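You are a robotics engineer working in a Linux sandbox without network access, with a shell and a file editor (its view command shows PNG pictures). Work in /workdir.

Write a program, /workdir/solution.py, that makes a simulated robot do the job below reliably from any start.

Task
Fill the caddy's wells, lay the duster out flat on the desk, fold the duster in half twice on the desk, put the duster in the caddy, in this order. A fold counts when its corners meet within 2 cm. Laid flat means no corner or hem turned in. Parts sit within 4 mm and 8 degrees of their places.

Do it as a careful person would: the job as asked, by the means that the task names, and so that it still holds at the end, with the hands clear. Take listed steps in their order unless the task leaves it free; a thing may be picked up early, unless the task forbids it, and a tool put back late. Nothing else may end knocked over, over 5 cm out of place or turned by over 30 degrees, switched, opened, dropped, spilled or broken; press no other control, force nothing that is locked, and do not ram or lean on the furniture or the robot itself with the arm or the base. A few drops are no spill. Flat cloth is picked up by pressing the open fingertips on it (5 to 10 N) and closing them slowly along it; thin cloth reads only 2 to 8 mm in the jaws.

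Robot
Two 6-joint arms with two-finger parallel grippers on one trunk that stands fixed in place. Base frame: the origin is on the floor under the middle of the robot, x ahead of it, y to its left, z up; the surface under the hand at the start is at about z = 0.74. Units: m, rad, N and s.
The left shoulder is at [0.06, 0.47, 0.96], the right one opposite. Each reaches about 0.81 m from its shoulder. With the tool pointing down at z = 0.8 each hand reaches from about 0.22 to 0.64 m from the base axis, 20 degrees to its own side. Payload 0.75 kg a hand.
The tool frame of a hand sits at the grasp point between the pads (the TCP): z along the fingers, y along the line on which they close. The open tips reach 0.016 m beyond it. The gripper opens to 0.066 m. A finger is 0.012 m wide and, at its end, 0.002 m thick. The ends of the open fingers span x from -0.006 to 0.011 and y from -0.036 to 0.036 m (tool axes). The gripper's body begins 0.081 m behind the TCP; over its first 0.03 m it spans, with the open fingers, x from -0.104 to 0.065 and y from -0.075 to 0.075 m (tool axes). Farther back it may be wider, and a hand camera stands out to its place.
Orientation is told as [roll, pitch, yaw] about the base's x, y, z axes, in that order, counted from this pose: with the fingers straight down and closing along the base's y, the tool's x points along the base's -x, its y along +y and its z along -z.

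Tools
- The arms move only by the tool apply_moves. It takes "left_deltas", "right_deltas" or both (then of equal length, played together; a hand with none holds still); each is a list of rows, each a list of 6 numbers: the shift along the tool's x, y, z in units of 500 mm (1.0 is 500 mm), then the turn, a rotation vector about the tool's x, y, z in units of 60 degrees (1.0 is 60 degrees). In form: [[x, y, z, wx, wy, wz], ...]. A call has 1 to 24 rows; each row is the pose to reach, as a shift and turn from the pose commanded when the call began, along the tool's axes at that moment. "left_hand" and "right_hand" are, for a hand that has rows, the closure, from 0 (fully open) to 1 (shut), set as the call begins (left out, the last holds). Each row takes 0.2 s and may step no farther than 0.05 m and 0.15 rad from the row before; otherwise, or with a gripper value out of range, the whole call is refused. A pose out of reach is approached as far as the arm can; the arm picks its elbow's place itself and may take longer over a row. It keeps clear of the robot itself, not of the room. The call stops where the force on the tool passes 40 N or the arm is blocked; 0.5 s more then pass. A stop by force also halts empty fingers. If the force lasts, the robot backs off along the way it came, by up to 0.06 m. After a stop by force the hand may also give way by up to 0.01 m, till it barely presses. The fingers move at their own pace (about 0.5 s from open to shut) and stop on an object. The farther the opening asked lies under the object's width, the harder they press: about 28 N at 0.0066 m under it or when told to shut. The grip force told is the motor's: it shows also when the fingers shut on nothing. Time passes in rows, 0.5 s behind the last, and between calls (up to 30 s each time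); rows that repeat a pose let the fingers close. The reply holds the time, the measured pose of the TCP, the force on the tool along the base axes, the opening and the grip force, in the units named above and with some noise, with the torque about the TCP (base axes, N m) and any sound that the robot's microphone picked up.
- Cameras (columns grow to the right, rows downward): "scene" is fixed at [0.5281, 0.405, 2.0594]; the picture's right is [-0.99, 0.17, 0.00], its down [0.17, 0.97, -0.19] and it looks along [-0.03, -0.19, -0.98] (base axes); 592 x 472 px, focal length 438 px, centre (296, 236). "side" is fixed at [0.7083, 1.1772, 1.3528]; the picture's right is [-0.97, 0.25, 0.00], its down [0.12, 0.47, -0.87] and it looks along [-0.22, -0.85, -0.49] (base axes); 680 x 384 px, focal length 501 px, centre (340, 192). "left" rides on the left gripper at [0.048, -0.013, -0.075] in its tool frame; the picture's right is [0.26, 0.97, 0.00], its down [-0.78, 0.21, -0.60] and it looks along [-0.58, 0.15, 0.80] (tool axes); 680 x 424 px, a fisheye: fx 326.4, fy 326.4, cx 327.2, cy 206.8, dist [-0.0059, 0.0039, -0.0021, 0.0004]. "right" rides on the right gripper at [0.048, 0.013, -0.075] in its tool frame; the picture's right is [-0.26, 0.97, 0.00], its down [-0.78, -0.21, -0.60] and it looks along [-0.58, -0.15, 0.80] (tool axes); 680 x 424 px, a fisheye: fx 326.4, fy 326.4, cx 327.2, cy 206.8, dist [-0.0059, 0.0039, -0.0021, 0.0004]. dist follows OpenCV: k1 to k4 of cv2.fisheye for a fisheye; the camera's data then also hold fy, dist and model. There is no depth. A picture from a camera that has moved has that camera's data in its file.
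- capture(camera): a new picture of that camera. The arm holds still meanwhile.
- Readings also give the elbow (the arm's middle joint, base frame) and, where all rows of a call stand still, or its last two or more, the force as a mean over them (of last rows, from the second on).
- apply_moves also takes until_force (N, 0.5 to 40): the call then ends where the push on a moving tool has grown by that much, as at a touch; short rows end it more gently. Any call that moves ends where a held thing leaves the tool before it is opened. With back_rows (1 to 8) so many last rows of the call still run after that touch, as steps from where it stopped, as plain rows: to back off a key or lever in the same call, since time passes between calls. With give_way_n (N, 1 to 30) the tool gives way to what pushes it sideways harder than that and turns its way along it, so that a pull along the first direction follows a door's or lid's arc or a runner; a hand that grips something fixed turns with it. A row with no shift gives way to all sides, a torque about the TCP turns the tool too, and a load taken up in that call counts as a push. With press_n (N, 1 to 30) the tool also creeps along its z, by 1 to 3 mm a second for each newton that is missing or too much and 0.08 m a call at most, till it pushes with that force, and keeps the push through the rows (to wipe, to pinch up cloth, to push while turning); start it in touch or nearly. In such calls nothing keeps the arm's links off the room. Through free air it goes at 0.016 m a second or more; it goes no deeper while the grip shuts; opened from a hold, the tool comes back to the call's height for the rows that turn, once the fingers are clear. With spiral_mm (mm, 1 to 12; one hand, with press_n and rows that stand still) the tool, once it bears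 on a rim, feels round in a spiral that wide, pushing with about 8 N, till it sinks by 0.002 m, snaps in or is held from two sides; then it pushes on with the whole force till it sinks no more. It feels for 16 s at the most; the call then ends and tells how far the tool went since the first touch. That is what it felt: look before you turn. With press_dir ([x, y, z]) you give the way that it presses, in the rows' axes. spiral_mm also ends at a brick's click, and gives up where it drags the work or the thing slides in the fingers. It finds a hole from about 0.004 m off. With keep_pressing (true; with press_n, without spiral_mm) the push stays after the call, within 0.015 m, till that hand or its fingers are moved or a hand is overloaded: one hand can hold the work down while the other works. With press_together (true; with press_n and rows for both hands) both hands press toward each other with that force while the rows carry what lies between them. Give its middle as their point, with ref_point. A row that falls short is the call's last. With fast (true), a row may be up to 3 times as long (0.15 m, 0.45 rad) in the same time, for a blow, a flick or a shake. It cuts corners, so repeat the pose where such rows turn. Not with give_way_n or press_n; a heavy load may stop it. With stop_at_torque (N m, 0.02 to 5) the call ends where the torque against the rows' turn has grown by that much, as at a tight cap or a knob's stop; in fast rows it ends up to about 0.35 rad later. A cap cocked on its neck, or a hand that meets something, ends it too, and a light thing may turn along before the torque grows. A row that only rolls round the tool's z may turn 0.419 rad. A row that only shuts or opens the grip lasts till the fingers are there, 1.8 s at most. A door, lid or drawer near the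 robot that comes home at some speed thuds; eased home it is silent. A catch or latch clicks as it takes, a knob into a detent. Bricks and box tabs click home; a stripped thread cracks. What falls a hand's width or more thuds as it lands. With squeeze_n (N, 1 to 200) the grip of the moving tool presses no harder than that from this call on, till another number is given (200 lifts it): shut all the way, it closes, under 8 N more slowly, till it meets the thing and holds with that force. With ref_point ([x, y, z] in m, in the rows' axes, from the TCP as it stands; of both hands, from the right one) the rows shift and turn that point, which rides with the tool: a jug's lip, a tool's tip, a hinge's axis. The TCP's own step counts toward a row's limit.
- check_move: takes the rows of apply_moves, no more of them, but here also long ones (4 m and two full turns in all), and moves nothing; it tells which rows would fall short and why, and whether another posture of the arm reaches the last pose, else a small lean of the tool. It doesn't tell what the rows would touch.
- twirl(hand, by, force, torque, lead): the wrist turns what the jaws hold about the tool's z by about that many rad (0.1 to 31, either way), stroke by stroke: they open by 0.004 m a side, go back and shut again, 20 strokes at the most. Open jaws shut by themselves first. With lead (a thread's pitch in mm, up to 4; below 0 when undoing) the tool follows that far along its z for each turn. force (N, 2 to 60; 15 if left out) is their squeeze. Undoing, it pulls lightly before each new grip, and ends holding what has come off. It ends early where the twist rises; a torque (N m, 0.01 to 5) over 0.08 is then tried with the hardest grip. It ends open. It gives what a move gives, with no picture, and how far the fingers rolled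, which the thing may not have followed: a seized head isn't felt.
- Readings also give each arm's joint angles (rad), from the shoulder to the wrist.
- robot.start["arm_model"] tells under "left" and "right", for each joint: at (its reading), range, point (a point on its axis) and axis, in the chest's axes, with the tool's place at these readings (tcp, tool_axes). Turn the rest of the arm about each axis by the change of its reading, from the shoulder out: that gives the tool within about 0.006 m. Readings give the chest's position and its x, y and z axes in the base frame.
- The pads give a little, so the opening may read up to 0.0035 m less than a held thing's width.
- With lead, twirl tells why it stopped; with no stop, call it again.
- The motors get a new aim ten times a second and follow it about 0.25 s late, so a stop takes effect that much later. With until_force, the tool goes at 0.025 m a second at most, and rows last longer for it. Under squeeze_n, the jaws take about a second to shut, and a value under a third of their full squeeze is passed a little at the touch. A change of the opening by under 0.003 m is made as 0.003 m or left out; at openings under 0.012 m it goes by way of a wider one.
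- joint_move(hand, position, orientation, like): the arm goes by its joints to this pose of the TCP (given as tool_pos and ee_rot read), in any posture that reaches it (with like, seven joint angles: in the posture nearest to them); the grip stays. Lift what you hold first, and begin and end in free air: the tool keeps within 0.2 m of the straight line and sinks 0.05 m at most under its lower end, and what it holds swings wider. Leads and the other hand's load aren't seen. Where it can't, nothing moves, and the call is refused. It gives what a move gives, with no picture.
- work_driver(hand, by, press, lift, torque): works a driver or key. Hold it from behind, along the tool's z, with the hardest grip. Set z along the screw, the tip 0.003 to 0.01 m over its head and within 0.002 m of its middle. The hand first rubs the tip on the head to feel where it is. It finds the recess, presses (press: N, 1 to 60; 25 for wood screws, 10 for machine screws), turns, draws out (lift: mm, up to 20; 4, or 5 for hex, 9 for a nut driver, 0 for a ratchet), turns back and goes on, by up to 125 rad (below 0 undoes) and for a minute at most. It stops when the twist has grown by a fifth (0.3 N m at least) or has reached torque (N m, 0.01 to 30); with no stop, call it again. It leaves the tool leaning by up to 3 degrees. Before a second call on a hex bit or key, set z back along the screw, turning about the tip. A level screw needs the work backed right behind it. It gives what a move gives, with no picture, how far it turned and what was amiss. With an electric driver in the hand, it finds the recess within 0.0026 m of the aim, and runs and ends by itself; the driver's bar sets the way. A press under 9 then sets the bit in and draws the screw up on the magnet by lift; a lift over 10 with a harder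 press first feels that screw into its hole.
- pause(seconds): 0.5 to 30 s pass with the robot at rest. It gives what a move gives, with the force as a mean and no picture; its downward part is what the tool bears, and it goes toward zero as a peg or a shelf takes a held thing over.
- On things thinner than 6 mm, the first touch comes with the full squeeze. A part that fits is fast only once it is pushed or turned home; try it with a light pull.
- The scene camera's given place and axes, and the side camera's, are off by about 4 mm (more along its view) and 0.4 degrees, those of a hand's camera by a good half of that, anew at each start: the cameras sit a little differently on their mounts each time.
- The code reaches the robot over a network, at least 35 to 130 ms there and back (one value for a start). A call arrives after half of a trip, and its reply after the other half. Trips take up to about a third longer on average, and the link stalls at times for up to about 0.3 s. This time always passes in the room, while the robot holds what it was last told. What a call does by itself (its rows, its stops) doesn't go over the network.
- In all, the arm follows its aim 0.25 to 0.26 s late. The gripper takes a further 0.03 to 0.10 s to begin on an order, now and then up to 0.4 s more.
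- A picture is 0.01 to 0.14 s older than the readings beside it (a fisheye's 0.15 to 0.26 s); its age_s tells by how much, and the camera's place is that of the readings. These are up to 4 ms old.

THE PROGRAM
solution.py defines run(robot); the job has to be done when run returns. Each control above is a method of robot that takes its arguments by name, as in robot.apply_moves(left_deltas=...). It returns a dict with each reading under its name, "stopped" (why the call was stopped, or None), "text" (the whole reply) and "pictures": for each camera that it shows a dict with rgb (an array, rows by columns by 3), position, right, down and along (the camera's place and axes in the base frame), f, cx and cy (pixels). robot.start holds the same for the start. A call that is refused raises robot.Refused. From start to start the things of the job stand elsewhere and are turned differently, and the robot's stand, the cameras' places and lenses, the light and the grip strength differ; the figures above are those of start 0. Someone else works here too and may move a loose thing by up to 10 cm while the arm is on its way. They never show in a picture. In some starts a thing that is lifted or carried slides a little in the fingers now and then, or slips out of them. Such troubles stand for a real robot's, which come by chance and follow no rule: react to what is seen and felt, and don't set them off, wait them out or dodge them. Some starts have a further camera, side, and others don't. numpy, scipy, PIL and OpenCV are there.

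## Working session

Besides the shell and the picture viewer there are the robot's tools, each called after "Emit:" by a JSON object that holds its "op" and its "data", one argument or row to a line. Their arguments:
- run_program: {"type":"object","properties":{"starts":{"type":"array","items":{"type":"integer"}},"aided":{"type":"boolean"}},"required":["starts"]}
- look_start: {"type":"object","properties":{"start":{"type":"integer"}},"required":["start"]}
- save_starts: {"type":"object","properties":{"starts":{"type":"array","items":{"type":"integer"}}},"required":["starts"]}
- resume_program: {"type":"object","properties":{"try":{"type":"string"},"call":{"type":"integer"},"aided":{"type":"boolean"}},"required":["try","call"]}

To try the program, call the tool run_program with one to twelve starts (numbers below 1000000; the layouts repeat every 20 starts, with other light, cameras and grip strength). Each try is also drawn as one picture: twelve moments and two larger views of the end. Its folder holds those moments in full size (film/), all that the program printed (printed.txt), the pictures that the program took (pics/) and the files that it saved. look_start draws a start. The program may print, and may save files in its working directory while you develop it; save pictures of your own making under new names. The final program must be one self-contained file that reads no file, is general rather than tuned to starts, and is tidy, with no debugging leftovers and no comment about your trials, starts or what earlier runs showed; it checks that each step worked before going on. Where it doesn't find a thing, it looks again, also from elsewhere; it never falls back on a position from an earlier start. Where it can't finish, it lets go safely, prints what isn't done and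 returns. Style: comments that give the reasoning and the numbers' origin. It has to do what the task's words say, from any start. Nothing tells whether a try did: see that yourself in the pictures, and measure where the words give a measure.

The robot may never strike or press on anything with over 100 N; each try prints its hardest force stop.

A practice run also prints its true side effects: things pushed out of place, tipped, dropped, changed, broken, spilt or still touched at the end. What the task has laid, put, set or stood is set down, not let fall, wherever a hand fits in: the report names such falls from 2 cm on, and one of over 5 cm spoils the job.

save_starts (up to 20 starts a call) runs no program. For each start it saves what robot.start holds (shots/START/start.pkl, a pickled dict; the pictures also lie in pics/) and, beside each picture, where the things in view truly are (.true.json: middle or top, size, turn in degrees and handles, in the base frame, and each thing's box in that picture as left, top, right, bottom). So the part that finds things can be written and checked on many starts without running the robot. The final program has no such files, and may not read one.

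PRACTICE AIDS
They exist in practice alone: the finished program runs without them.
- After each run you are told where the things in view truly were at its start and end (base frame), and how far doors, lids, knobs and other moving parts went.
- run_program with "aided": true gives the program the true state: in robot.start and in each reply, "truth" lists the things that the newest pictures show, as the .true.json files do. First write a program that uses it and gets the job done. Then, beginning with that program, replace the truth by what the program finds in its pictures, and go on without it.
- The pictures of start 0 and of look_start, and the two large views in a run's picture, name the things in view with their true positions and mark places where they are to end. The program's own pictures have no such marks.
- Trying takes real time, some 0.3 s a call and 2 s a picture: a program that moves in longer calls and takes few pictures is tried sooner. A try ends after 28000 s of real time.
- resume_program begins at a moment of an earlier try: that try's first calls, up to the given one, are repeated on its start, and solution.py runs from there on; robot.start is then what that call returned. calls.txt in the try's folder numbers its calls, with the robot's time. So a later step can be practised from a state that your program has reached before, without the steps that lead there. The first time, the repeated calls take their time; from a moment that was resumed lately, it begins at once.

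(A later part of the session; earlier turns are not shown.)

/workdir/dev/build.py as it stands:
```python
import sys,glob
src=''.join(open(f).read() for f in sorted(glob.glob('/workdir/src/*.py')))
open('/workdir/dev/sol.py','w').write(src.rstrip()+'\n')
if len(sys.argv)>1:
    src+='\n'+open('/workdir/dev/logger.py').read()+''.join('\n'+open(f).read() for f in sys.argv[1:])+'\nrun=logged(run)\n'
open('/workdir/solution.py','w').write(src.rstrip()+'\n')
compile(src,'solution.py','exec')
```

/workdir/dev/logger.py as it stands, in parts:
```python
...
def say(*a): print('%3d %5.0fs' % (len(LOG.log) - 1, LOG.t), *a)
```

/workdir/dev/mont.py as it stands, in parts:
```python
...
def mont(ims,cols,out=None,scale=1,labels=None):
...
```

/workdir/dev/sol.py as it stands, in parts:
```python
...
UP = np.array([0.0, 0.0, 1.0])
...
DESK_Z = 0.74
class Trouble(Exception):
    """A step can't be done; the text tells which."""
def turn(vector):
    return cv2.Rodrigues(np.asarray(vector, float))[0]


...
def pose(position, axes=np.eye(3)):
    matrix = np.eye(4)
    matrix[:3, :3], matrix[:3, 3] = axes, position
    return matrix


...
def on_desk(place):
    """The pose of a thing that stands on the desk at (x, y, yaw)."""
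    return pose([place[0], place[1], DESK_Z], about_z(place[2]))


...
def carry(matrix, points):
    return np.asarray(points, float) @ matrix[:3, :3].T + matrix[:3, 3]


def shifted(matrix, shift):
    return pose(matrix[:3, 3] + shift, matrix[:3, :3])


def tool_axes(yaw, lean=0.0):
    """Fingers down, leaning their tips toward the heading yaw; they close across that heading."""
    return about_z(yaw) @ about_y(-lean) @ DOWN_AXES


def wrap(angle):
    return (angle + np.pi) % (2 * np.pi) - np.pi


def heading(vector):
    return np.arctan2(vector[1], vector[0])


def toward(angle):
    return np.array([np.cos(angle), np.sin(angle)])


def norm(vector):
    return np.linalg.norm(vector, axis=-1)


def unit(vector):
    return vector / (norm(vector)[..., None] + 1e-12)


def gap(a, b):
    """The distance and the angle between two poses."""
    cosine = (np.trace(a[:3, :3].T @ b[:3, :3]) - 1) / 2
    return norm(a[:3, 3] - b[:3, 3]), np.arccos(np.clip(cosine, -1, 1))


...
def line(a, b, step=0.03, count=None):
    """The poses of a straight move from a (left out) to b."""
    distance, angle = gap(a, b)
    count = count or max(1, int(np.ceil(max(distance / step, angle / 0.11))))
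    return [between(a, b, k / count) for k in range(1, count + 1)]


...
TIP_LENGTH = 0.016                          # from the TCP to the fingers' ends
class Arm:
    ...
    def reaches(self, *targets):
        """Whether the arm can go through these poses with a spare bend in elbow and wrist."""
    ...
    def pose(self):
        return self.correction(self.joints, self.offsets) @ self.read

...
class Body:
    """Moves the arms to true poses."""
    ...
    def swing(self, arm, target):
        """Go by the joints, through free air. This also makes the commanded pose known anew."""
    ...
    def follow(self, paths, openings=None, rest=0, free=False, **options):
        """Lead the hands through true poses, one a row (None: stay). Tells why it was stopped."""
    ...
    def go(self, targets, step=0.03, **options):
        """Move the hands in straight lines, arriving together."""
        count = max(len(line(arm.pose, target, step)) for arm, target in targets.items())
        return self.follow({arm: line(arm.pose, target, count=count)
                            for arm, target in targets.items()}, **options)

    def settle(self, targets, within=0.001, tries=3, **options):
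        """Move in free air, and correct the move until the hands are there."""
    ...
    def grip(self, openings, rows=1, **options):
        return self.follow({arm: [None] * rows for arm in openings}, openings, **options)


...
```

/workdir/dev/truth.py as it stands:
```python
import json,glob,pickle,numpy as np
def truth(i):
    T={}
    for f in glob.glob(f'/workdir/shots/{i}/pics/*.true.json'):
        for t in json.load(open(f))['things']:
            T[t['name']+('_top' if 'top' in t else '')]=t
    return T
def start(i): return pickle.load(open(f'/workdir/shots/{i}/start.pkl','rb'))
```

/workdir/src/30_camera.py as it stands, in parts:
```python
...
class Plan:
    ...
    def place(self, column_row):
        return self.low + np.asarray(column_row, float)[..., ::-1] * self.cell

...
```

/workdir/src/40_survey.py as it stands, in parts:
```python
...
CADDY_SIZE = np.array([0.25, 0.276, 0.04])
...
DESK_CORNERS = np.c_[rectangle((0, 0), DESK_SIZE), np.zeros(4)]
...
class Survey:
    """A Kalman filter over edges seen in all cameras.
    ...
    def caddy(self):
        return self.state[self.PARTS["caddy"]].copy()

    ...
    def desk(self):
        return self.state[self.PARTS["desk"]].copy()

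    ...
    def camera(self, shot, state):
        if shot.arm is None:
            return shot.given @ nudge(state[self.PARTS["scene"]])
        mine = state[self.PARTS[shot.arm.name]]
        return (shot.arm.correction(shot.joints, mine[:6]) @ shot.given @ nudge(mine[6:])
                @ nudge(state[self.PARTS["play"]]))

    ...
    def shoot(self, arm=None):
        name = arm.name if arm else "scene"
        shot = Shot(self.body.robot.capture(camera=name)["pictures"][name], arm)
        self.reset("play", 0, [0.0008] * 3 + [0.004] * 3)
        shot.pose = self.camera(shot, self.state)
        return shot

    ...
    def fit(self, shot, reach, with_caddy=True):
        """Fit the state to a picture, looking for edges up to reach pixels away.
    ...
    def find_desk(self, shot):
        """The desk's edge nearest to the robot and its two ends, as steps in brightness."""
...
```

View /workdir/dev/a.png

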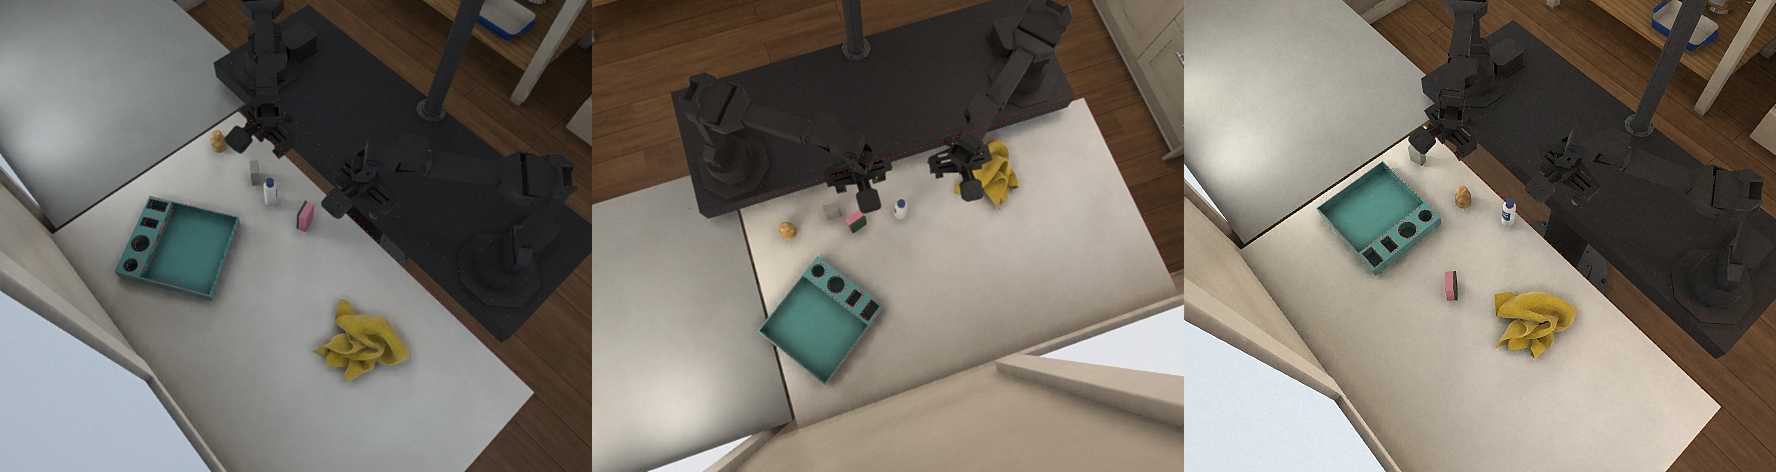

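```bash
cd /workdir; cat > src/50_worker.py <<'E'
# ---------------------------------------------------------------------------------------------
# Getting about and looking
# ---------------------------------------------------------------------------------------------
CLEAR_Z = 0.93                              # empty fingers pass over the tallest thing (0.86) here


class Worker:
    def __init__(self, robot):
        self.body = Body(robot)
        self.survey = Survey(self.body)
        self.left, self.right = self.body.arms

    def rise(self, arm, z=CLEAR_Z):
        """Straight up, drawing the hand in where the arm is too short for that."""
        now = arm.pose
        if now[2, 3] < z - 0.015:
            inward = np.r_[unit((arm.shoulder - now[:3, 3])[:2]), 0]
            for draw in np.arange(0, 0.15, 0.01):
                target = shifted(now, UP * (z - now[2, 3]) + inward * draw)
                if arm.reaches(target):
                    break
            self.body.go({arm: target}, step=0.04)

    def travel(self, arm, target):
        """Take an empty hand to a pose, over everything on the desk."""
        self.rise(arm)
        over = shifted(target, UP * max(CLEAR_Z - target[2, 3], 0))
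        inward = np.r_[unit((arm.shoulder - target[:3, 3])[:2]), 0]
        for draw in np.arange(0, 0.15, 0.01):
            if arm.reaches(shifted(over, inward * draw)):
                break
        self.body.swing(arm, shifted(over, inward * draw))
        self.body.go({arm: target}, rest=1)

    def park(self, *arms):
        """Fold the arms over the stand, where they hide nothing from the scene camera."""
        for arm in arms:
            home = pose([0.13, 0.23 * arm.side, 1.08], tool_axes(-2.2 * arm.side))
            if gap(arm.pose, home)[0] > 0.05:
                self.rise(arm, 1.0)
                self.body.swing(arm, home)

    def gaze(self, arm, eye, target, yaw):
        """The tool pose that has its camera at eye and shows target just above the fingers."""
        axes = tool_axes(yaw)
        free_view = axes @ unit(np.array([-0.3, 0.08 * arm.side, 0.95]))
        sight = unit(np.asarray(target) - eye)
        axes = turn(unit(np.cross(free_view, sight)) * np.arccos(free_view @ sight)) @ axes
        return pose(eye - axes @ self.survey.mounts[arm][:3, 3], axes)

    def look(self, arm, target, back, height, yaw, reach=12, with_caddy=False):
        """Take a picture of a point with a hand's camera, from so far back toward the shoulder
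        (more, if the arm needs it) and so high over it. Yaw counts from the arm's own heading."""
        out = heading(np.asarray(target) - arm.shoulder)
        for more in np.arange(0, 0.7, 0.02):
            eye = target + np.r_[-(back + more) * toward(out), height]
            view = self.gaze(arm, eye, target, out + yaw)
            if arm.reaches(view):
                break
        self.travel(arm, view)
        shot = self.survey.shoot(arm)
        shot.fitted = self.survey.fit(shot, reach, with_caddy)
        return shot

    def find_caddy(self):
        """Find the caddy anew, with nothing taken for granted about its place."""
        self.park(self.left, self.right)
        for _ in range(3):
            if self.survey.find_caddy(self.survey.shoot()):
                return
        raise Trouble("the caddy isn't to be seen")

    def calibrate(self):
        """Show the caddy and the desk's edges to each hand from postures that differ in all joints."""
        self.park(self.left, self.right)
        self.survey.find_desk(self.survey.shoot())
        self.find_caddy()
        views = {self.right: ((0.12, 0.36, 0.0), (0.05, 0.3, 1.0), (0.28, 0.27, -0.2), (0.05, 0.3, -1.0)),
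                 self.left: ((0.25, 0.38, 0.0), (0.3, 0.27, -0.5), (0.2, 0.3, 0.7))}
        for arm, looks in views.items():
            fitted = 0
            for back, height, yaw in looks:
                middle = np.r_[self.survey.caddy[:2], DESK_Z + CADDY_SIZE[2]]
                fitted += self.look(arm, middle, back, height, yaw, 20 if fitted else 45, True).fitted
            if fitted < 2:
                raise Trouble(f"the {arm.name} hand's camera doesn't make out the caddy")
            if arm is self.left:            # its own part of the desk, too
                corner = carry(on_desk(self.survey.desk), DESK_CORNERS[3] + [0.15, -0.15, 0])
                self.look(arm, np.maximum(corner, [0.4, 0.45, 0]), 0.0, 0.36, 1.4, 20)
            self.park(arm)


E
cat > dev/cloth_lib.py <<'E'
def tip_pose(tip, yaw, lean=0.0):
    axes = tool_axes(yaw, lean)
    low = np.array([0.011 if lean > 0 else -0.006, 0, TIP_LENGTH]); mid = np.array([0.0025, 0, TIP_LENGTH])
    p = np.asarray(tip, float) - axes @ mid
    p[2] = tip[2] - (axes @ low)[2]
    return pose(p, axes)
def least_lean(arm, tip, yaw, start=0.0):
    for lean in np.arange(start, 1.2, 0.04):
        if arm.reaches(tip_pose(tip, yaw, lean), tip_pose(np.add(tip,[0,0,0.04]), yaw, lean)): return lean
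    return None
def snap(w, *cams):
    for c in cams: w.body.robot.capture(camera=c)
def corners(w):
    snap(w, 'scene'); return np.array(LOG.T['duster']['own_corners'])
def report(w, tag):
    k = corners(w); d = LOG.T['duster']
    say(tag, 'open', d['lies_open'], 'top', d['top_z'], 'z', ((k[:, 2] - .74) * 1000).round(), 'd01,12,23,30,02,13', np.array([norm(k[a] - k[b]) for a, b in ((0,1),(1,2),(2,3),(3,0),(0,2),(1,3))]) * 1000 // 1)
    return k
def pinch(w, spots, opening=0.066, push=0.005):
    """spots: {arm: (xy, yaw, lean)}"""
    b = w.body
    for arm, (xy, yaw, lean) in spots.items():
        w.travel(arm, tip_pose([*xy, DESK_Z + 0.06], yaw, lean))
    b.settle({arm: tip_pose([*xy, DESK_Z + 0.015], yaw, lean) for arm, (xy, yaw, lean) in spots.items()}, 0.002, 2, openings={a: opening for a in spots})
    f0 = {a: a.force for a in spots}
    b.go({arm: tip_pose([*xy, DESK_Z - push], yaw, lean) for arm, (xy, yaw, lean) in spots.items()}, step=0.007)
    for arm, (xy, yaw, lean) in spots.items():
        say(' touch', arm.name, (arm.pose[:3, 3] - tip_pose([*xy, DESK_Z], yaw, lean)[:3, 3]) * 1000, 'df', arm.force - f0[arm], 'yaw %.0f lean %.0f' % (np.degrees(yaw), np.degrees(lean)))
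    for o in (0.6, 0.3, 0): b.grip({a: opening * o for a in spots})
    say(' widths', [a.width for a in spots], [a.force - f0[a] for a in spots])
def tipof(arm): return carry(arm.pose, [0.0025, 0, TIP_LENGTH])
def tips_path(w, ways, step=0.025, **k):
    """ways: {arm: [(tip, yaw, lean), ...]} with equal counts; straight between them"""
    paths = {a: [] for a in ways}; at = {a: a.pose for a in ways}
    for i in range(len(next(iter(ways.values())))):
        goal = {a: tip_pose(*ways[a][i]) for a in ways}
        n = max(len(line(at[a], goal[a], step)) for a in ways)
        for a in ways: paths[a] += line(at[a], goal[a], count=n)
        at = goal
    return w.body.follow(paths, **k)
E
cat > dev/exp3.py <<'E'
def run(robot):
    w = Worker(robot); L, R = w.left, w.right; b = w.body
    w.calibrate(); s = w.survey
    T = LOG.T
    say('calib', np.degrees(L.offsets), np.degrees(R.offsets), 'caddy err', (s.caddy[:2] - T['caddy']['centre'][:2]) * 1000)
    x0 = max(s.desk[0] - 0.35, 0.22); yc = 0.15
    k = report(w, 'heap'); c = np.array(T['duster']['centre'])
    # left drags corner 3 to the meeting place
    yaw = heading(c - k[3]); g = k[3, :2] + 0.02 * toward(yaw)
    yl = yaw if L.reaches(tip_pose([*g, .74], yaw)) and abs(wrap(yaw - heading(g - L.shoulder[:2]))) < 1.6 else wrap(yaw + np.pi)
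    pinch(w, {L: (g, yl, least_lean(L, [*g, .74], yl))})
    A = np.array([x0 + 0.12, yc - 0.13])
    tips_path(w, {L: [([*g, .77], yl, 0.1), ([*A, .76], -1.6, 0), ([*A, .745], -1.6, 0)]})
    b.grip({L: 0.05}); w.park(L)
    k = report(w, 'dragged'); c = np.array(T['duster']['centre']); snap(w, 'side')
    yr = heading(c - k[3]); gr = k[3, :2] + 0.02 * toward(yr)
    yl = heading(c - k[0]); gl = k[0, :2] + 0.02 * toward(yl)
    if not L.reaches(tip_pose([*gl, .74], yl)): yl = wrap(yl + np.pi)
    lr, ll = least_lean(R, [*gr, .74], yr), least_lean(L, [*gl, .74], yl)
    pinch(w, {R: (gr, yr, lr), L: (gl, yl, ll)}); snap(w, 'left', 'right')
    h = 0.131
    def both(x, z, lean, yaw=0.75): return {R: ([x, yc - h, z], yaw, lean), L: ([x, yc + h, z], -yaw, lean)}
    def path(*ws, **k): return tips_path(w, {a: [x[a] for x in ws] for a in (L, R)}, **k)
    mid = (gr + gl) / 2
    path({R: ([*gr, .84], yr, lr), L: ([*gl, .84], yl, ll)}, both(0.42, 1.02, 0.3), both(0.45, 1.1, 0.5), step=0.03, rest=2)
    report(w, 'hang'); snap(w, 'side')
    xs = 0.62; xe = x0 + 0.045
    path(both(xs, 1.06, 1.0), step=0.025, rest=2)
    path(both(xs - 0.05, 1.015, 0.9), both(xs - 0.2, 0.86, 0.65), both(xe + 0.03, 0.77, 0.5), both(xe, 0.748, 0.45), step=0.025)
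    snap(w, 'side')
    b.grip({L: 0.04, R: 0.04}); path(both(xe - 0.01, 0.82, 0.3)); w.park(L, R)
    report(w, 'laid'); snap(w, 'side')
E
python3 dev/build.py dev/cloth_lib.py dev/exp3.py
```

```text
(no output)
```

Emit:
{"op": "run_program", "data": {
  "starts": [0,6,9,17],
  "aided": true
}}

```text
start 0: the program ran to its end; ended at 68 s after 55 calls; force stops 0; side effects: polishing cloth is still touched; picture: runs/004_start0/film.png
truly, at the start (base frame, m): caddy middle [0.658, -0.248, 0.76], turned 158.0 degrees; polish bottle middle [0.415, -0.307, 0.797], turned 150.0 degrees; pot brush middle [0.317, -0.331, 0.776], turned -156.0 degrees; pumice block middle [0.409, -0.189, 0.775], turned -67.0 degrees; dry sponge middle [0.377, -0.412, 0.782], turned -104.0 degrees; duster middle [0.425, 0.207, 0.762], its own corners [[0.549, 0.235, 0.761], [0.466, 0.282, 0.743], [0.351, 0.147, 0.744], [0.496, 0.093, 0.743]], 28% lying open; desk top [0.599, 0.09, 0.74], turned 90.0 degrees; caddy top [0.671, -0.217, 0.745], turned 158.0 degrees
truly, at the end (base frame, m): caddy middle [0.658, -0.248, 0.76], turned 158.0 degrees; polish bottle middle [0.415, -0.307, 0.797], turned 150.0 degrees; pot brush middle [0.317, -0.331, 0.776], turned -156.0 degrees; pumice block middle [0.409, -0.189, 0.775], turned -67.0 degrees; dry sponge middle [0.377, -0.412, 0.782], turned -104.0 degrees; duster middle [0.411, 0.175, 0.757], its own corners [[0.554, 0.215, 0.764], [0.478, 0.28, 0.745], [0.334, 0.136, 0.744], [0.339, 0.023, 0.763]], 37% lying open; desk top [0.599, 0.09, 0.74], turned 90.0 degrees; caddy top [0.671, -0.217, 0.745], turned 158.0 degrees
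 30    32s calib [ 0.337 -0.465  0.234 -0.989 -0.879 -0.638] [ 0.452 -0.484  0.411 -1.772 -0.866  2.948] caddy err [ 4.707 -3.895]
 31    32s heap open 0.28 top 0.799 z [21.  3.  4.  3.] d01,12,23,30,02,13 [ 97. 177. 154. 152. 217. 191.]
 35    38s  touch left [ 2.69  -2.767  6.214] df [-18.6  15.5   8. ] yaw -58 lean 0
 38    46s  widths [0.0034] [array([-0.3, -0.5,  6. ])]
 43    54s dragged open 0.39 top 0.794 z [ 3.  3.  4. 16.] d01,12,23,30,02,13 [113. 196. 124. 294. 232. 299.]
 50    64s  touch right [2.289 3.853 4.86 ] df [-4.4 -9.1  5.9] yaw 67 lean 0
 50    64s  touch left [ 3.59  -2.627  5.809] df [ 6.7 -5.2 11.7] yaw -166 lean 0
 53    68s  widths [0.0038, 0.0046] [array([-2.8, -6.9,  4.4]), array([0.3, 0.1, 9.5])]
Traceback (most recent call last):
  File "solution.py", line 794, in run
    try: fn(LOG)
         ~~^^^^^
  File "solution.py", line 866, in run
    path({R: ([*gr, .84], yr, lr), L: ([*gl, .84], yl, ll)}, both(0.42, 1.02, 0.3), both(0.45, 1.1, 0.5), step=0.03, rest=2)
    ~~~~^^^^^^^^^^^^^^^^^^^^^^^^^^^^^^^^^^^^^^^^^^^^^^^^^^^^^^^^^^^^^^^^^^^^^^^^^^^^^^^^^^^^^^^^^^^^^^^^^^^^^^^^^^^^^^^^^^^^
  File "solution.py", line 864, in path
    def path(*ws, **k): return tips_path(w, {a: [x[a] for x in ws] for a in (L, R)}, **k)
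                               ~~~~~~~~~^^^^^^^^^^^^^^^^^^^^^^^^^^^^^^^^^^^^^^^^^^^^^^^^^
  File "solution.py", line 840, in tips_path
    return w.body.follow(paths, **k)
           ~~~~~~~~~~~~~^^^^^^^^^^^^
  File "solution.py", line 259, in follow
    joints = {arm: [arm.aim_joints] + arm.commands(path + [None] * (length - len(path)))
                                      ~~~~~~~~~~~~^^^^^^^^^^^^^^^^^^^^^^^^^^^^^^^^^^^^^^
  File "solution.py", line 208, in commands
    raise Trouble(f"the {self.name} arm can't reach {target[:3, 3].round(2)}")
<run_path>.Trouble: the right arm can't reach [0.41 0.02 1.02]

real 117 s, cpu 1 s

start 6: the program ran to its end; ended at 66 s after 57 calls; force stops 1, the hardest at 40 N; side effects: polishing cloth is still touched; picture: runs/004_start6/film.png
truly, at the start (base frame, m): caddy middle [0.623, -0.329, 0.76], turned -35.0 degrees; polish bottle middle [0.379, -0.306, 0.797], turned -153.0 degrees; pot brush middle [0.301, -0.269, 0.776], turned 94.0 degrees; pumice block middle [0.356, -0.467, 0.775], turned 30.0 degrees; dry sponge middle [0.331, -0.196, 0.782], turned -90.0 degrees; duster middle [0.492, 0.225, 0.76], its own corners [[0.621, 0.19, 0.761], [0.573, 0.285, 0.743], [0.414, 0.207, 0.743], [0.491, 0.087, 0.746]], 29% lying open; desk top [0.599, -0.01, 0.74], turned 90.0 degrees; caddy top [0.603, -0.357, 0.745], turned -35.0 degrees
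truly, at the end (base frame, m): caddy middle [0.623, -0.329, 0.76], turned -35.0 degrees; polish bottle middle [0.379, -0.306, 0.797], turned -153.0 degrees; pot brush middle [0.301, -0.269, 0.776], turned 94.0 degrees; pumice block middle [0.356, -0.467, 0.775], turned 30.0 degrees; dry sponge middle [0.331, -0.196, 0.782], turned -90.0 degrees; duster middle [0.458, 0.17, 0.756], its own corners [[0.623, 0.151, 0.756], [0.571, 0.298, 0.743], [0.373, 0.158, 0.743], [0.354, 0.011, 0.768]], 52% lying open; desk top [0.599, -0.01, 0.74], turned 90.0 degrees; caddy top [0.603, -0.357, 0.745], turned -35.0 degrees
 30    32s calib [ 0.462  0.043 -0.609 -1.15   0.723 -0.644] [-0.504 -0.55   0.783  0.83  -1.021 -1.853] caddy err [ 1.785 -0.41 ]
 31    32s heap open 0.29 top 0.804 z [21.  3.  3.  6.] d01,12,23,30,02,13 [107. 177. 142. 166. 208. 214.]
 36    39s  touch left [ 0.398 -0.842  2.205] df [ 21.8 -17.   12.5] yaw -90 lean 0
  [call 37 stopped: stopped in row 1 (left hand): the force on the tool passed its limit at 40 N (the readings are from after the stop); the commanded pose is now the measured one]
 39    42s  widths [0.0048] [array([ 24.1, -21.5,  -1.7])]
 44    50s dragged open 0.57 top 0.789 z [ 3.  3.  3. 10.] d01,12,23,30,02,13 [157. 242. 158. 311. 253. 369.]
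 52    61s  touch right [1.831 2.948 3.455] df [-18.8 -28.6  12.6] yaw 59 lean 0
 52    61s  touch left [-0.586  0.714  1.963] df [-2.9  1.5 10. ] yaw -7 lean 14
  [call 54 stopped: stopped in row 1 (left hand): the held thing left the tool; the commanded pose is now the measured one]
 55    66s  widths [0.003, 0.0035] [array([-14.4, -25. ,   8.4]), array([ 26.9, -16.7,  -3.4])]
Traceback (most recent call last):
  File "solution.py", line 794, in run
    try: fn(LOG)
         ~~^^^^^
  File "solution.py", line 866, in run
    path({R: ([*gr, .84], yr, lr), L: ([*gl, .84], yl, ll)}, both(0.42, 1.02, 0.3), both(0.45, 1.1, 0.5), step=0.03, rest=2)
    ~~~~^^^^^^^^^^^^^^^^^^^^^^^^^^^^^^^^^^^^^^^^^^^^^^^^^^^^^^^^^^^^^^^^^^^^^^^^^^^^^^^^^^^^^^^^^^^^^^^^^^^^^^^^^^^^^^^^^^^^
  File "solution.py", line 864, in path
    def path(*ws, **k): return tips_path(w, {a: [x[a] for x in ws] for a in (L, R)}, **k)
                               ~~~~~~~~~^^^^^^^^^^^^^^^^^^^^^^^^^^^^^^^^^^^^^^^^^^^^^^^^^
  File "solution.py", line 840, in tips_path
    return w.body.follow(paths, **k)
           ~~~~~~~~~~~~~^^^^^^^^^^^^
  File "solution.py", line 259, in follow
    joints = {arm: [arm.aim_joints] + arm.commands(path + [None] * (length - len(path)))
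                                      ~~~~~~~~~~~~^^^^^^^^^^^^^^^^^^^^^^^^^^^^^^^^^^^^^^
  File "solution.py", line 208, in commands
    raise Trouble(f"the {self.name} arm can't reach {target[:3, 3].round(2)}")
<run_path>.Trouble: the right arm can't reach [0.41 0.02 1.02]

real 108 s, cpu 1 s

start 9: the program ran to its end; ended at 38 s after 34 calls; force stops 0; side effects: none; picture: runs/004_start9/film.png
truly, at the start (base frame, m): caddy middle [0.653, -0.268, 0.76], turned 165.0 degrees; polish bottle middle [0.432, -0.348, 0.797], turned 115.0 degrees; pot brush middle [0.434, -0.488, 0.776], turned 166.0 degrees; pumice block middle [0.383, -0.275, 0.775], turned 69.0 degrees; dry sponge middle [0.385, -0.127, 0.782], turned 84.0 degrees; duster middle [0.479, 0.211, 0.762], its own corners [[0.598, 0.245, 0.757], [0.526, 0.29, 0.743], [0.4, 0.142, 0.744], [0.565, 0.116, 0.743]], 29% lying open; desk top [0.649, 0.04, 0.74], turned 90.0 degrees; caddy top [0.662, -0.236, 0.745], turned 165.0 degrees
truly, at the end (base frame, m): caddy middle [0.653, -0.268, 0.76], turned 165.0 degrees; polish bottle middle [0.432, -0.348, 0.797], turned 115.0 degrees; pot brush middle [0.434, -0.488, 0.776], turned 166.0 degrees; pumice block middle [0.383, -0.275, 0.775], turned 69.0 degrees; dry sponge middle [0.385, -0.127, 0.782], turned 84.0 degrees; duster middle [0.479, 0.211, 0.762], its own corners [[0.598, 0.245, 0.757], [0.526, 0.29, 0.743], [0.4, 0.142, 0.744], [0.565, 0.116, 0.743]], 29% lying open; desk top [0.649, 0.04, 0.74], turned 90.0 degrees; caddy top [0.662, -0.236, 0.745], turned 165.0 degrees
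 30    32s calib [-0.217 -0.097 -0.382  0.447  0.371  1.058] [-0.963 -0.241  0.177  1.923  0.06  -0.475] caddy err [ 3.219 -1.829]
 31    32s heap open 0.29 top 0.799 z [17.  3.  4.  3.] d01,12,23,30,02,13 [ 86. 194. 167. 133. 223. 178.]
Traceback (most recent call last):
  File "solution.py", line 794, in run
    try: fn(LOG)
         ~~^^^^^
  File "solution.py", line 852, in run
    pinch(w, {L: (g, yl, least_lean(L, [*g, .74], yl))})
    ~~~~~^^^^^^^^^^^^^^^^^^^^^^^^^^^^^^^^^^^^^^^^^^^^^^^
  File "solution.py", line 826, in pinch
    b.go({arm: tip_pose([*xy, DESK_Z - push], yaw, lean) for arm, (xy, yaw, lean) in spots.items()}, step=0.007)
    ~~~~^^^^^^^^^^^^^^^^^^^^^^^^^^^^^^^^^^^^^^^^^^^^^^^^^^^^^^^^^^^^^^^^^^^^^^^^^^^^^^^^^^^^^^^^^^^^^^^^^^^^^^^^
  File "solution.py", line 296, in go
    return self.follow({arm: line(arm.pose, target, count=count)
           ~~~~~~~~~~~^^^^^^^^^^^^^^^^^^^^^^^^^^^^^^^^^^^^^^^^^^
  File "solution.py", line 259, in follow
    joints = {arm: [arm.aim_joints] + arm.commands(path + [None] * (length - len(path)))
                                      ~~~~~~~~~~~~^^^^^^^^^^^^^^^^^^^^^^^^^^^^^^^^^^^^^^
  File "solution.py", line 208, in commands
    raise Trouble(f"the {self.name} arm can't reach {target[:3, 3].round(2)}")
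<run_path>.Trouble: the left arm can't reach [0.55 0.13 0.75]

real 49 s, cpu 1 s

start 17: the program ran to its end; ended at 69 s after 58 calls; force stops 1, the hardest at 40 N; side effects: polishing cloth is still touched; picture: runs/004_start17/film.png
truly, at the start (base frame, m): caddy middle [0.672, -0.299, 0.76], turned -30.0 degrees; polish bottle middle [0.451, -0.355, 0.797], turned 84.0 degrees; pot brush middle [0.386, -0.221, 0.776], turned 171.0 degrees; pumice block middle [0.361, -0.353, 0.775], turned 14.0 degrees; dry sponge middle [0.325, -0.126, 0.782], turned -92.0 degrees; duster middle [0.38, 0.298, 0.762], its own corners [[0.5, 0.239, 0.757], [0.47, 0.332, 0.743], [0.297, 0.297, 0.744], [0.324, 0.173, 0.757]], 28% lying open; desk top [0.549, 0.04, 0.74], turned 90.0 degrees; caddy top [0.655, -0.329, 0.745], turned -30.0 degrees
truly, at the end (base frame, m): caddy middle [0.672, -0.299, 0.76], turned -30.0 degrees; polish bottle middle [0.451, -0.355, 0.797], turned 84.0 degrees; pot brush middle [0.386, -0.221, 0.776], turned 171.0 degrees; pumice block middle [0.361, -0.353, 0.775], turned 14.0 degrees; dry sponge middle [0.325, -0.126, 0.782], turned -92.0 degrees; duster middle [0.367, 0.186, 0.754], its own corners [[0.511, 0.24, 0.744], [0.41, 0.367, 0.743], [0.291, 0.129, 0.744], [0.313, 0.007, 0.757]], 47% lying open; desk top [0.549, 0.04, 0.74], turned 90.0 degrees; caddy top [0.655, -0.329, 0.745], turned -30.0 degrees
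 31    33s calib [ 0.92  -0.117 -0.782 -2.269  0.504  1.995] [ 0.934  0.03   0.14  -2.688 -2.108 -2.407] caddy err [ 5.657 -2.384]
 32    33s heap open 0.28 top 0.802 z [17.  3.  4. 17.] d01,12,23,30,02,13 [ 98. 176. 127. 187. 211. 216.]
 37    40s  touch left [ 1.649 -0.765  2.289] df [-4.1  4.1 20.4] yaw -114 lean 0
  [call 39 stopped: stopped in row 1 (left hand): the force on the tool passed its limit at 40 N (the readings are from after the stop); the commanded pose is now the measured one]
 40    42s  widths [0.0023] [array([ 6.1, -6.9, -2.2])]
 45    50s dragged open 0.52 top 0.793 z [ 3.  3.  4. 18.] d01,12,23,30,02,13 [192. 268. 126. 303. 243. 382.]
 53    61s  touch right [ 0.533  0.556 -1.006] df [-0.2 -0.4  5.1] yaw 76 lean 0
 53    61s  touch left [ 3.732 -3.287  9.303] df [12.5 -9.8 17.1] yaw -161 lean 0
 56    69s  widths [0.0031, 0.0055] [array([ 9.4, 16. ,  7.6]), array([ 5.1, -1.5, 15.5])]
Traceback (most recent call last):
  File "solution.py", line 794, in run
    try: fn(LOG)
         ~~^^^^^
  File "solution.py", line 866, in run
    path({R: ([*gr, .84], yr, lr), L: ([*gl, .84], yl, ll)}, both(0.42, 1.02, 0.3), both(0.45, 1.1, 0.5), step=0.03, rest=2)
    ~~~~^^^^^^^^^^^^^^^^^^^^^^^^^^^^^^^^^^^^^^^^^^^^^^^^^^^^^^^^^^^^^^^^^^^^^^^^^^^^^^^^^^^^^^^^^^^^^^^^^^^^^^^^^^^^^^^^^^^^
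  File "solution.py", line 864, in path
    def path(*ws, **k): return tips_path(w, {a: [x[a] for x in ws] for a in (L, R)}, **k)
                               ~~~~~~~~~^^^^^^^^^^^^^^^^^^^^^^^^^^^^^^^^^^^^^^^^^^^^^^^^^
  File "solution.py", line 840, in tips_path
    return w.body.follow(paths, **k)
           ~~~~~~~~~~~~~^^^^^^^^^^^^
  File "solution.py", line 259, in follow
    joints = {arm: [arm.aim_joints] + arm.commands(path + [None] * (length - len(path)))
                                      ~~~~~~~~~~~~^^^^^^^^^^^^^^^^^^^^^^^^^^^^^^^^^^^^^^
  File "solution.py", line 208, in commands
    raise Trouble(f"the {self.name} arm can't reach {target[:3, 3].round(2)}")
<run_path>.Trouble: the right arm can't reach [0.41 0.02 1.03]

real 121 s, cpu 1 s
```

```bash
cd /workdir; python3 - <<'E'
import pickle,numpy as np
for r,(a,b) in (('004_start0',(34,38)),('004_start6',(35,39)),('004_start17',(36,40)),('004_start17',(52,56))):
    L=pickle.load(open(f'runs/{r}/log.pkl','rb')); print(r)
    for i in range(a,b+1):
        n,k,o=L[i]
        if 't' in o: print(' ',i,o['t'],o['left_tool_pos'],o['left_force'],o['left_width'],o['left_grip_force'],'| R',o['right_tool_pos'][2],o['right_force'])
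import sys; sys.path.insert(0,'dev')
from truth import *; import cv2; from mont import mont
ims=[]
for h in ('left','right'):
    ims.append(np.clip(np.median([start(i)['pictures'][h]['rgb'][:,:,::-1] for i in range(20)],0)*1.5,0,255).astype('u1'))
mont([ims[0][60:330,120:540],ims[1][60:330,120:540]],2,'dev/a.png',2)
E
```

```text
004_start0
  34 36.5 [0.4838, 0.1103, 0.7685] [5.2, -4.1, 3.7] 0.0661 0.0 | R 1.0793 [1.1, 4.7, 0.2]
  35 37.7 [0.4868, 0.1072, 0.7588] [-13.4, 11.4, 11.7] 0.0657 0.0 | R 1.0793 [1.4, 4.3, 0.0]
  36 43.3 [0.4904, 0.1076, 0.7587] [1.8, 0.3, 11.9] 0.0399 0.1 | R 1.0796 [1.5, 4.1, 0.5]
  37 44.7 [0.4905, 0.1074, 0.7589] [-1.5, 2.9, 10.5] 0.0209 0.1 | R 1.0796 [0.8, 3.0, 0.1]
  38 45.8 [0.4909, 0.1076, 0.7587] [4.9, -4.6, 9.7] 0.0034 28.6 | R 1.0797 [1.3, 3.2, 0.4]
004_start6
  35 38.1 [0.4909, 0.1048, 0.7691] [-14.9, 13.5, 2.0] 0.066 0.1 | R 1.0806 [1.7, 4.3, 0.6]
  36 39.2 [0.4905, 0.1034, 0.7557] [6.9, -3.5, 14.5] 0.066 0.1 | R 1.0807 [1.2, 4.4, 0.6]
  37 40.0 [0.4897, 0.1029, 0.7559] [-0.1, -1.8, 1.3] 0.0552 0.1 | R 1.0807 [-0.8, -1.3, -0.8]
  38 40.8 [0.4897, 0.1033, 0.756] [-6.9, 6.2, 1.2] 0.02 0.2 | R 1.0807 [-1.0, -0.2, -0.4]
  39 42.4 [0.4895, 0.1023, 0.7558] [9.2, -8.0, 0.3] 0.0048 31.9 | R 1.0807 [-0.5, -0.2, -0.6]
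004_start17
  36 38.5 [0.3276, 0.1925, 0.7668] [-6.3, 8.0, 2.4] 0.0659 0.0 | R 1.0804 [1.6, 4.0, 0.6]
  37 39.6 [0.3288, 0.1905, 0.755] [-10.4, 12.1, 22.8] 0.0659 0.3 | R 1.0804 [1.7, 3.7, 0.2]
  38 40.8 [0.3282, 0.1903, 0.7547] [-9.9, 11.7, 23.9] 0.0421 9.8 | R 1.0804 [0.9, 3.4, 0.5]
  39 41.7 [0.3295, 0.189, 0.7552] [5.3, -6.0, 0.8] 0.0289 0.1 | R 1.0805 [-0.6, -0.6, -0.1]
  40 42.5 [0.3289, 0.1895, 0.7551] [-0.2, 1.1, 0.2] 0.0023 33.1 | R 1.0805 [-0.9, 0.2, -1.3]
004_start17
  52 59.5 [0.4818, 0.2324, 0.7663] [-11.6, 6.8, 2.9] 0.0659 0.1 | R 0.7711 [-10.2, -18.4, 1.3]
  53 60.7 [0.4854, 0.2308, 0.7611] [0.9, -3.0, 20.0] 0.0659 0.7 | R 0.7563 [-10.4, -18.8, 6.4]
  54 61.9 [0.4866, 0.2338, 0.7609] [-10.9, 6.6, 20.0] 0.0382 1.8 | R 0.7565 [-2.7, -5.7, 9.9]
  55 63.3 [0.4872, 0.2349, 0.7606] [-7.8, 5.3, 19.4] 0.0183 1.9 | R 0.7565 [-0.6, -1.9, 8.9]
  56 68.9 [0.4876, 0.2341, 0.7604] [-6.5, 5.3, 18.4] 0.0055 22.6 | R 0.7564 [-0.8, -2.4, 8.9]
```

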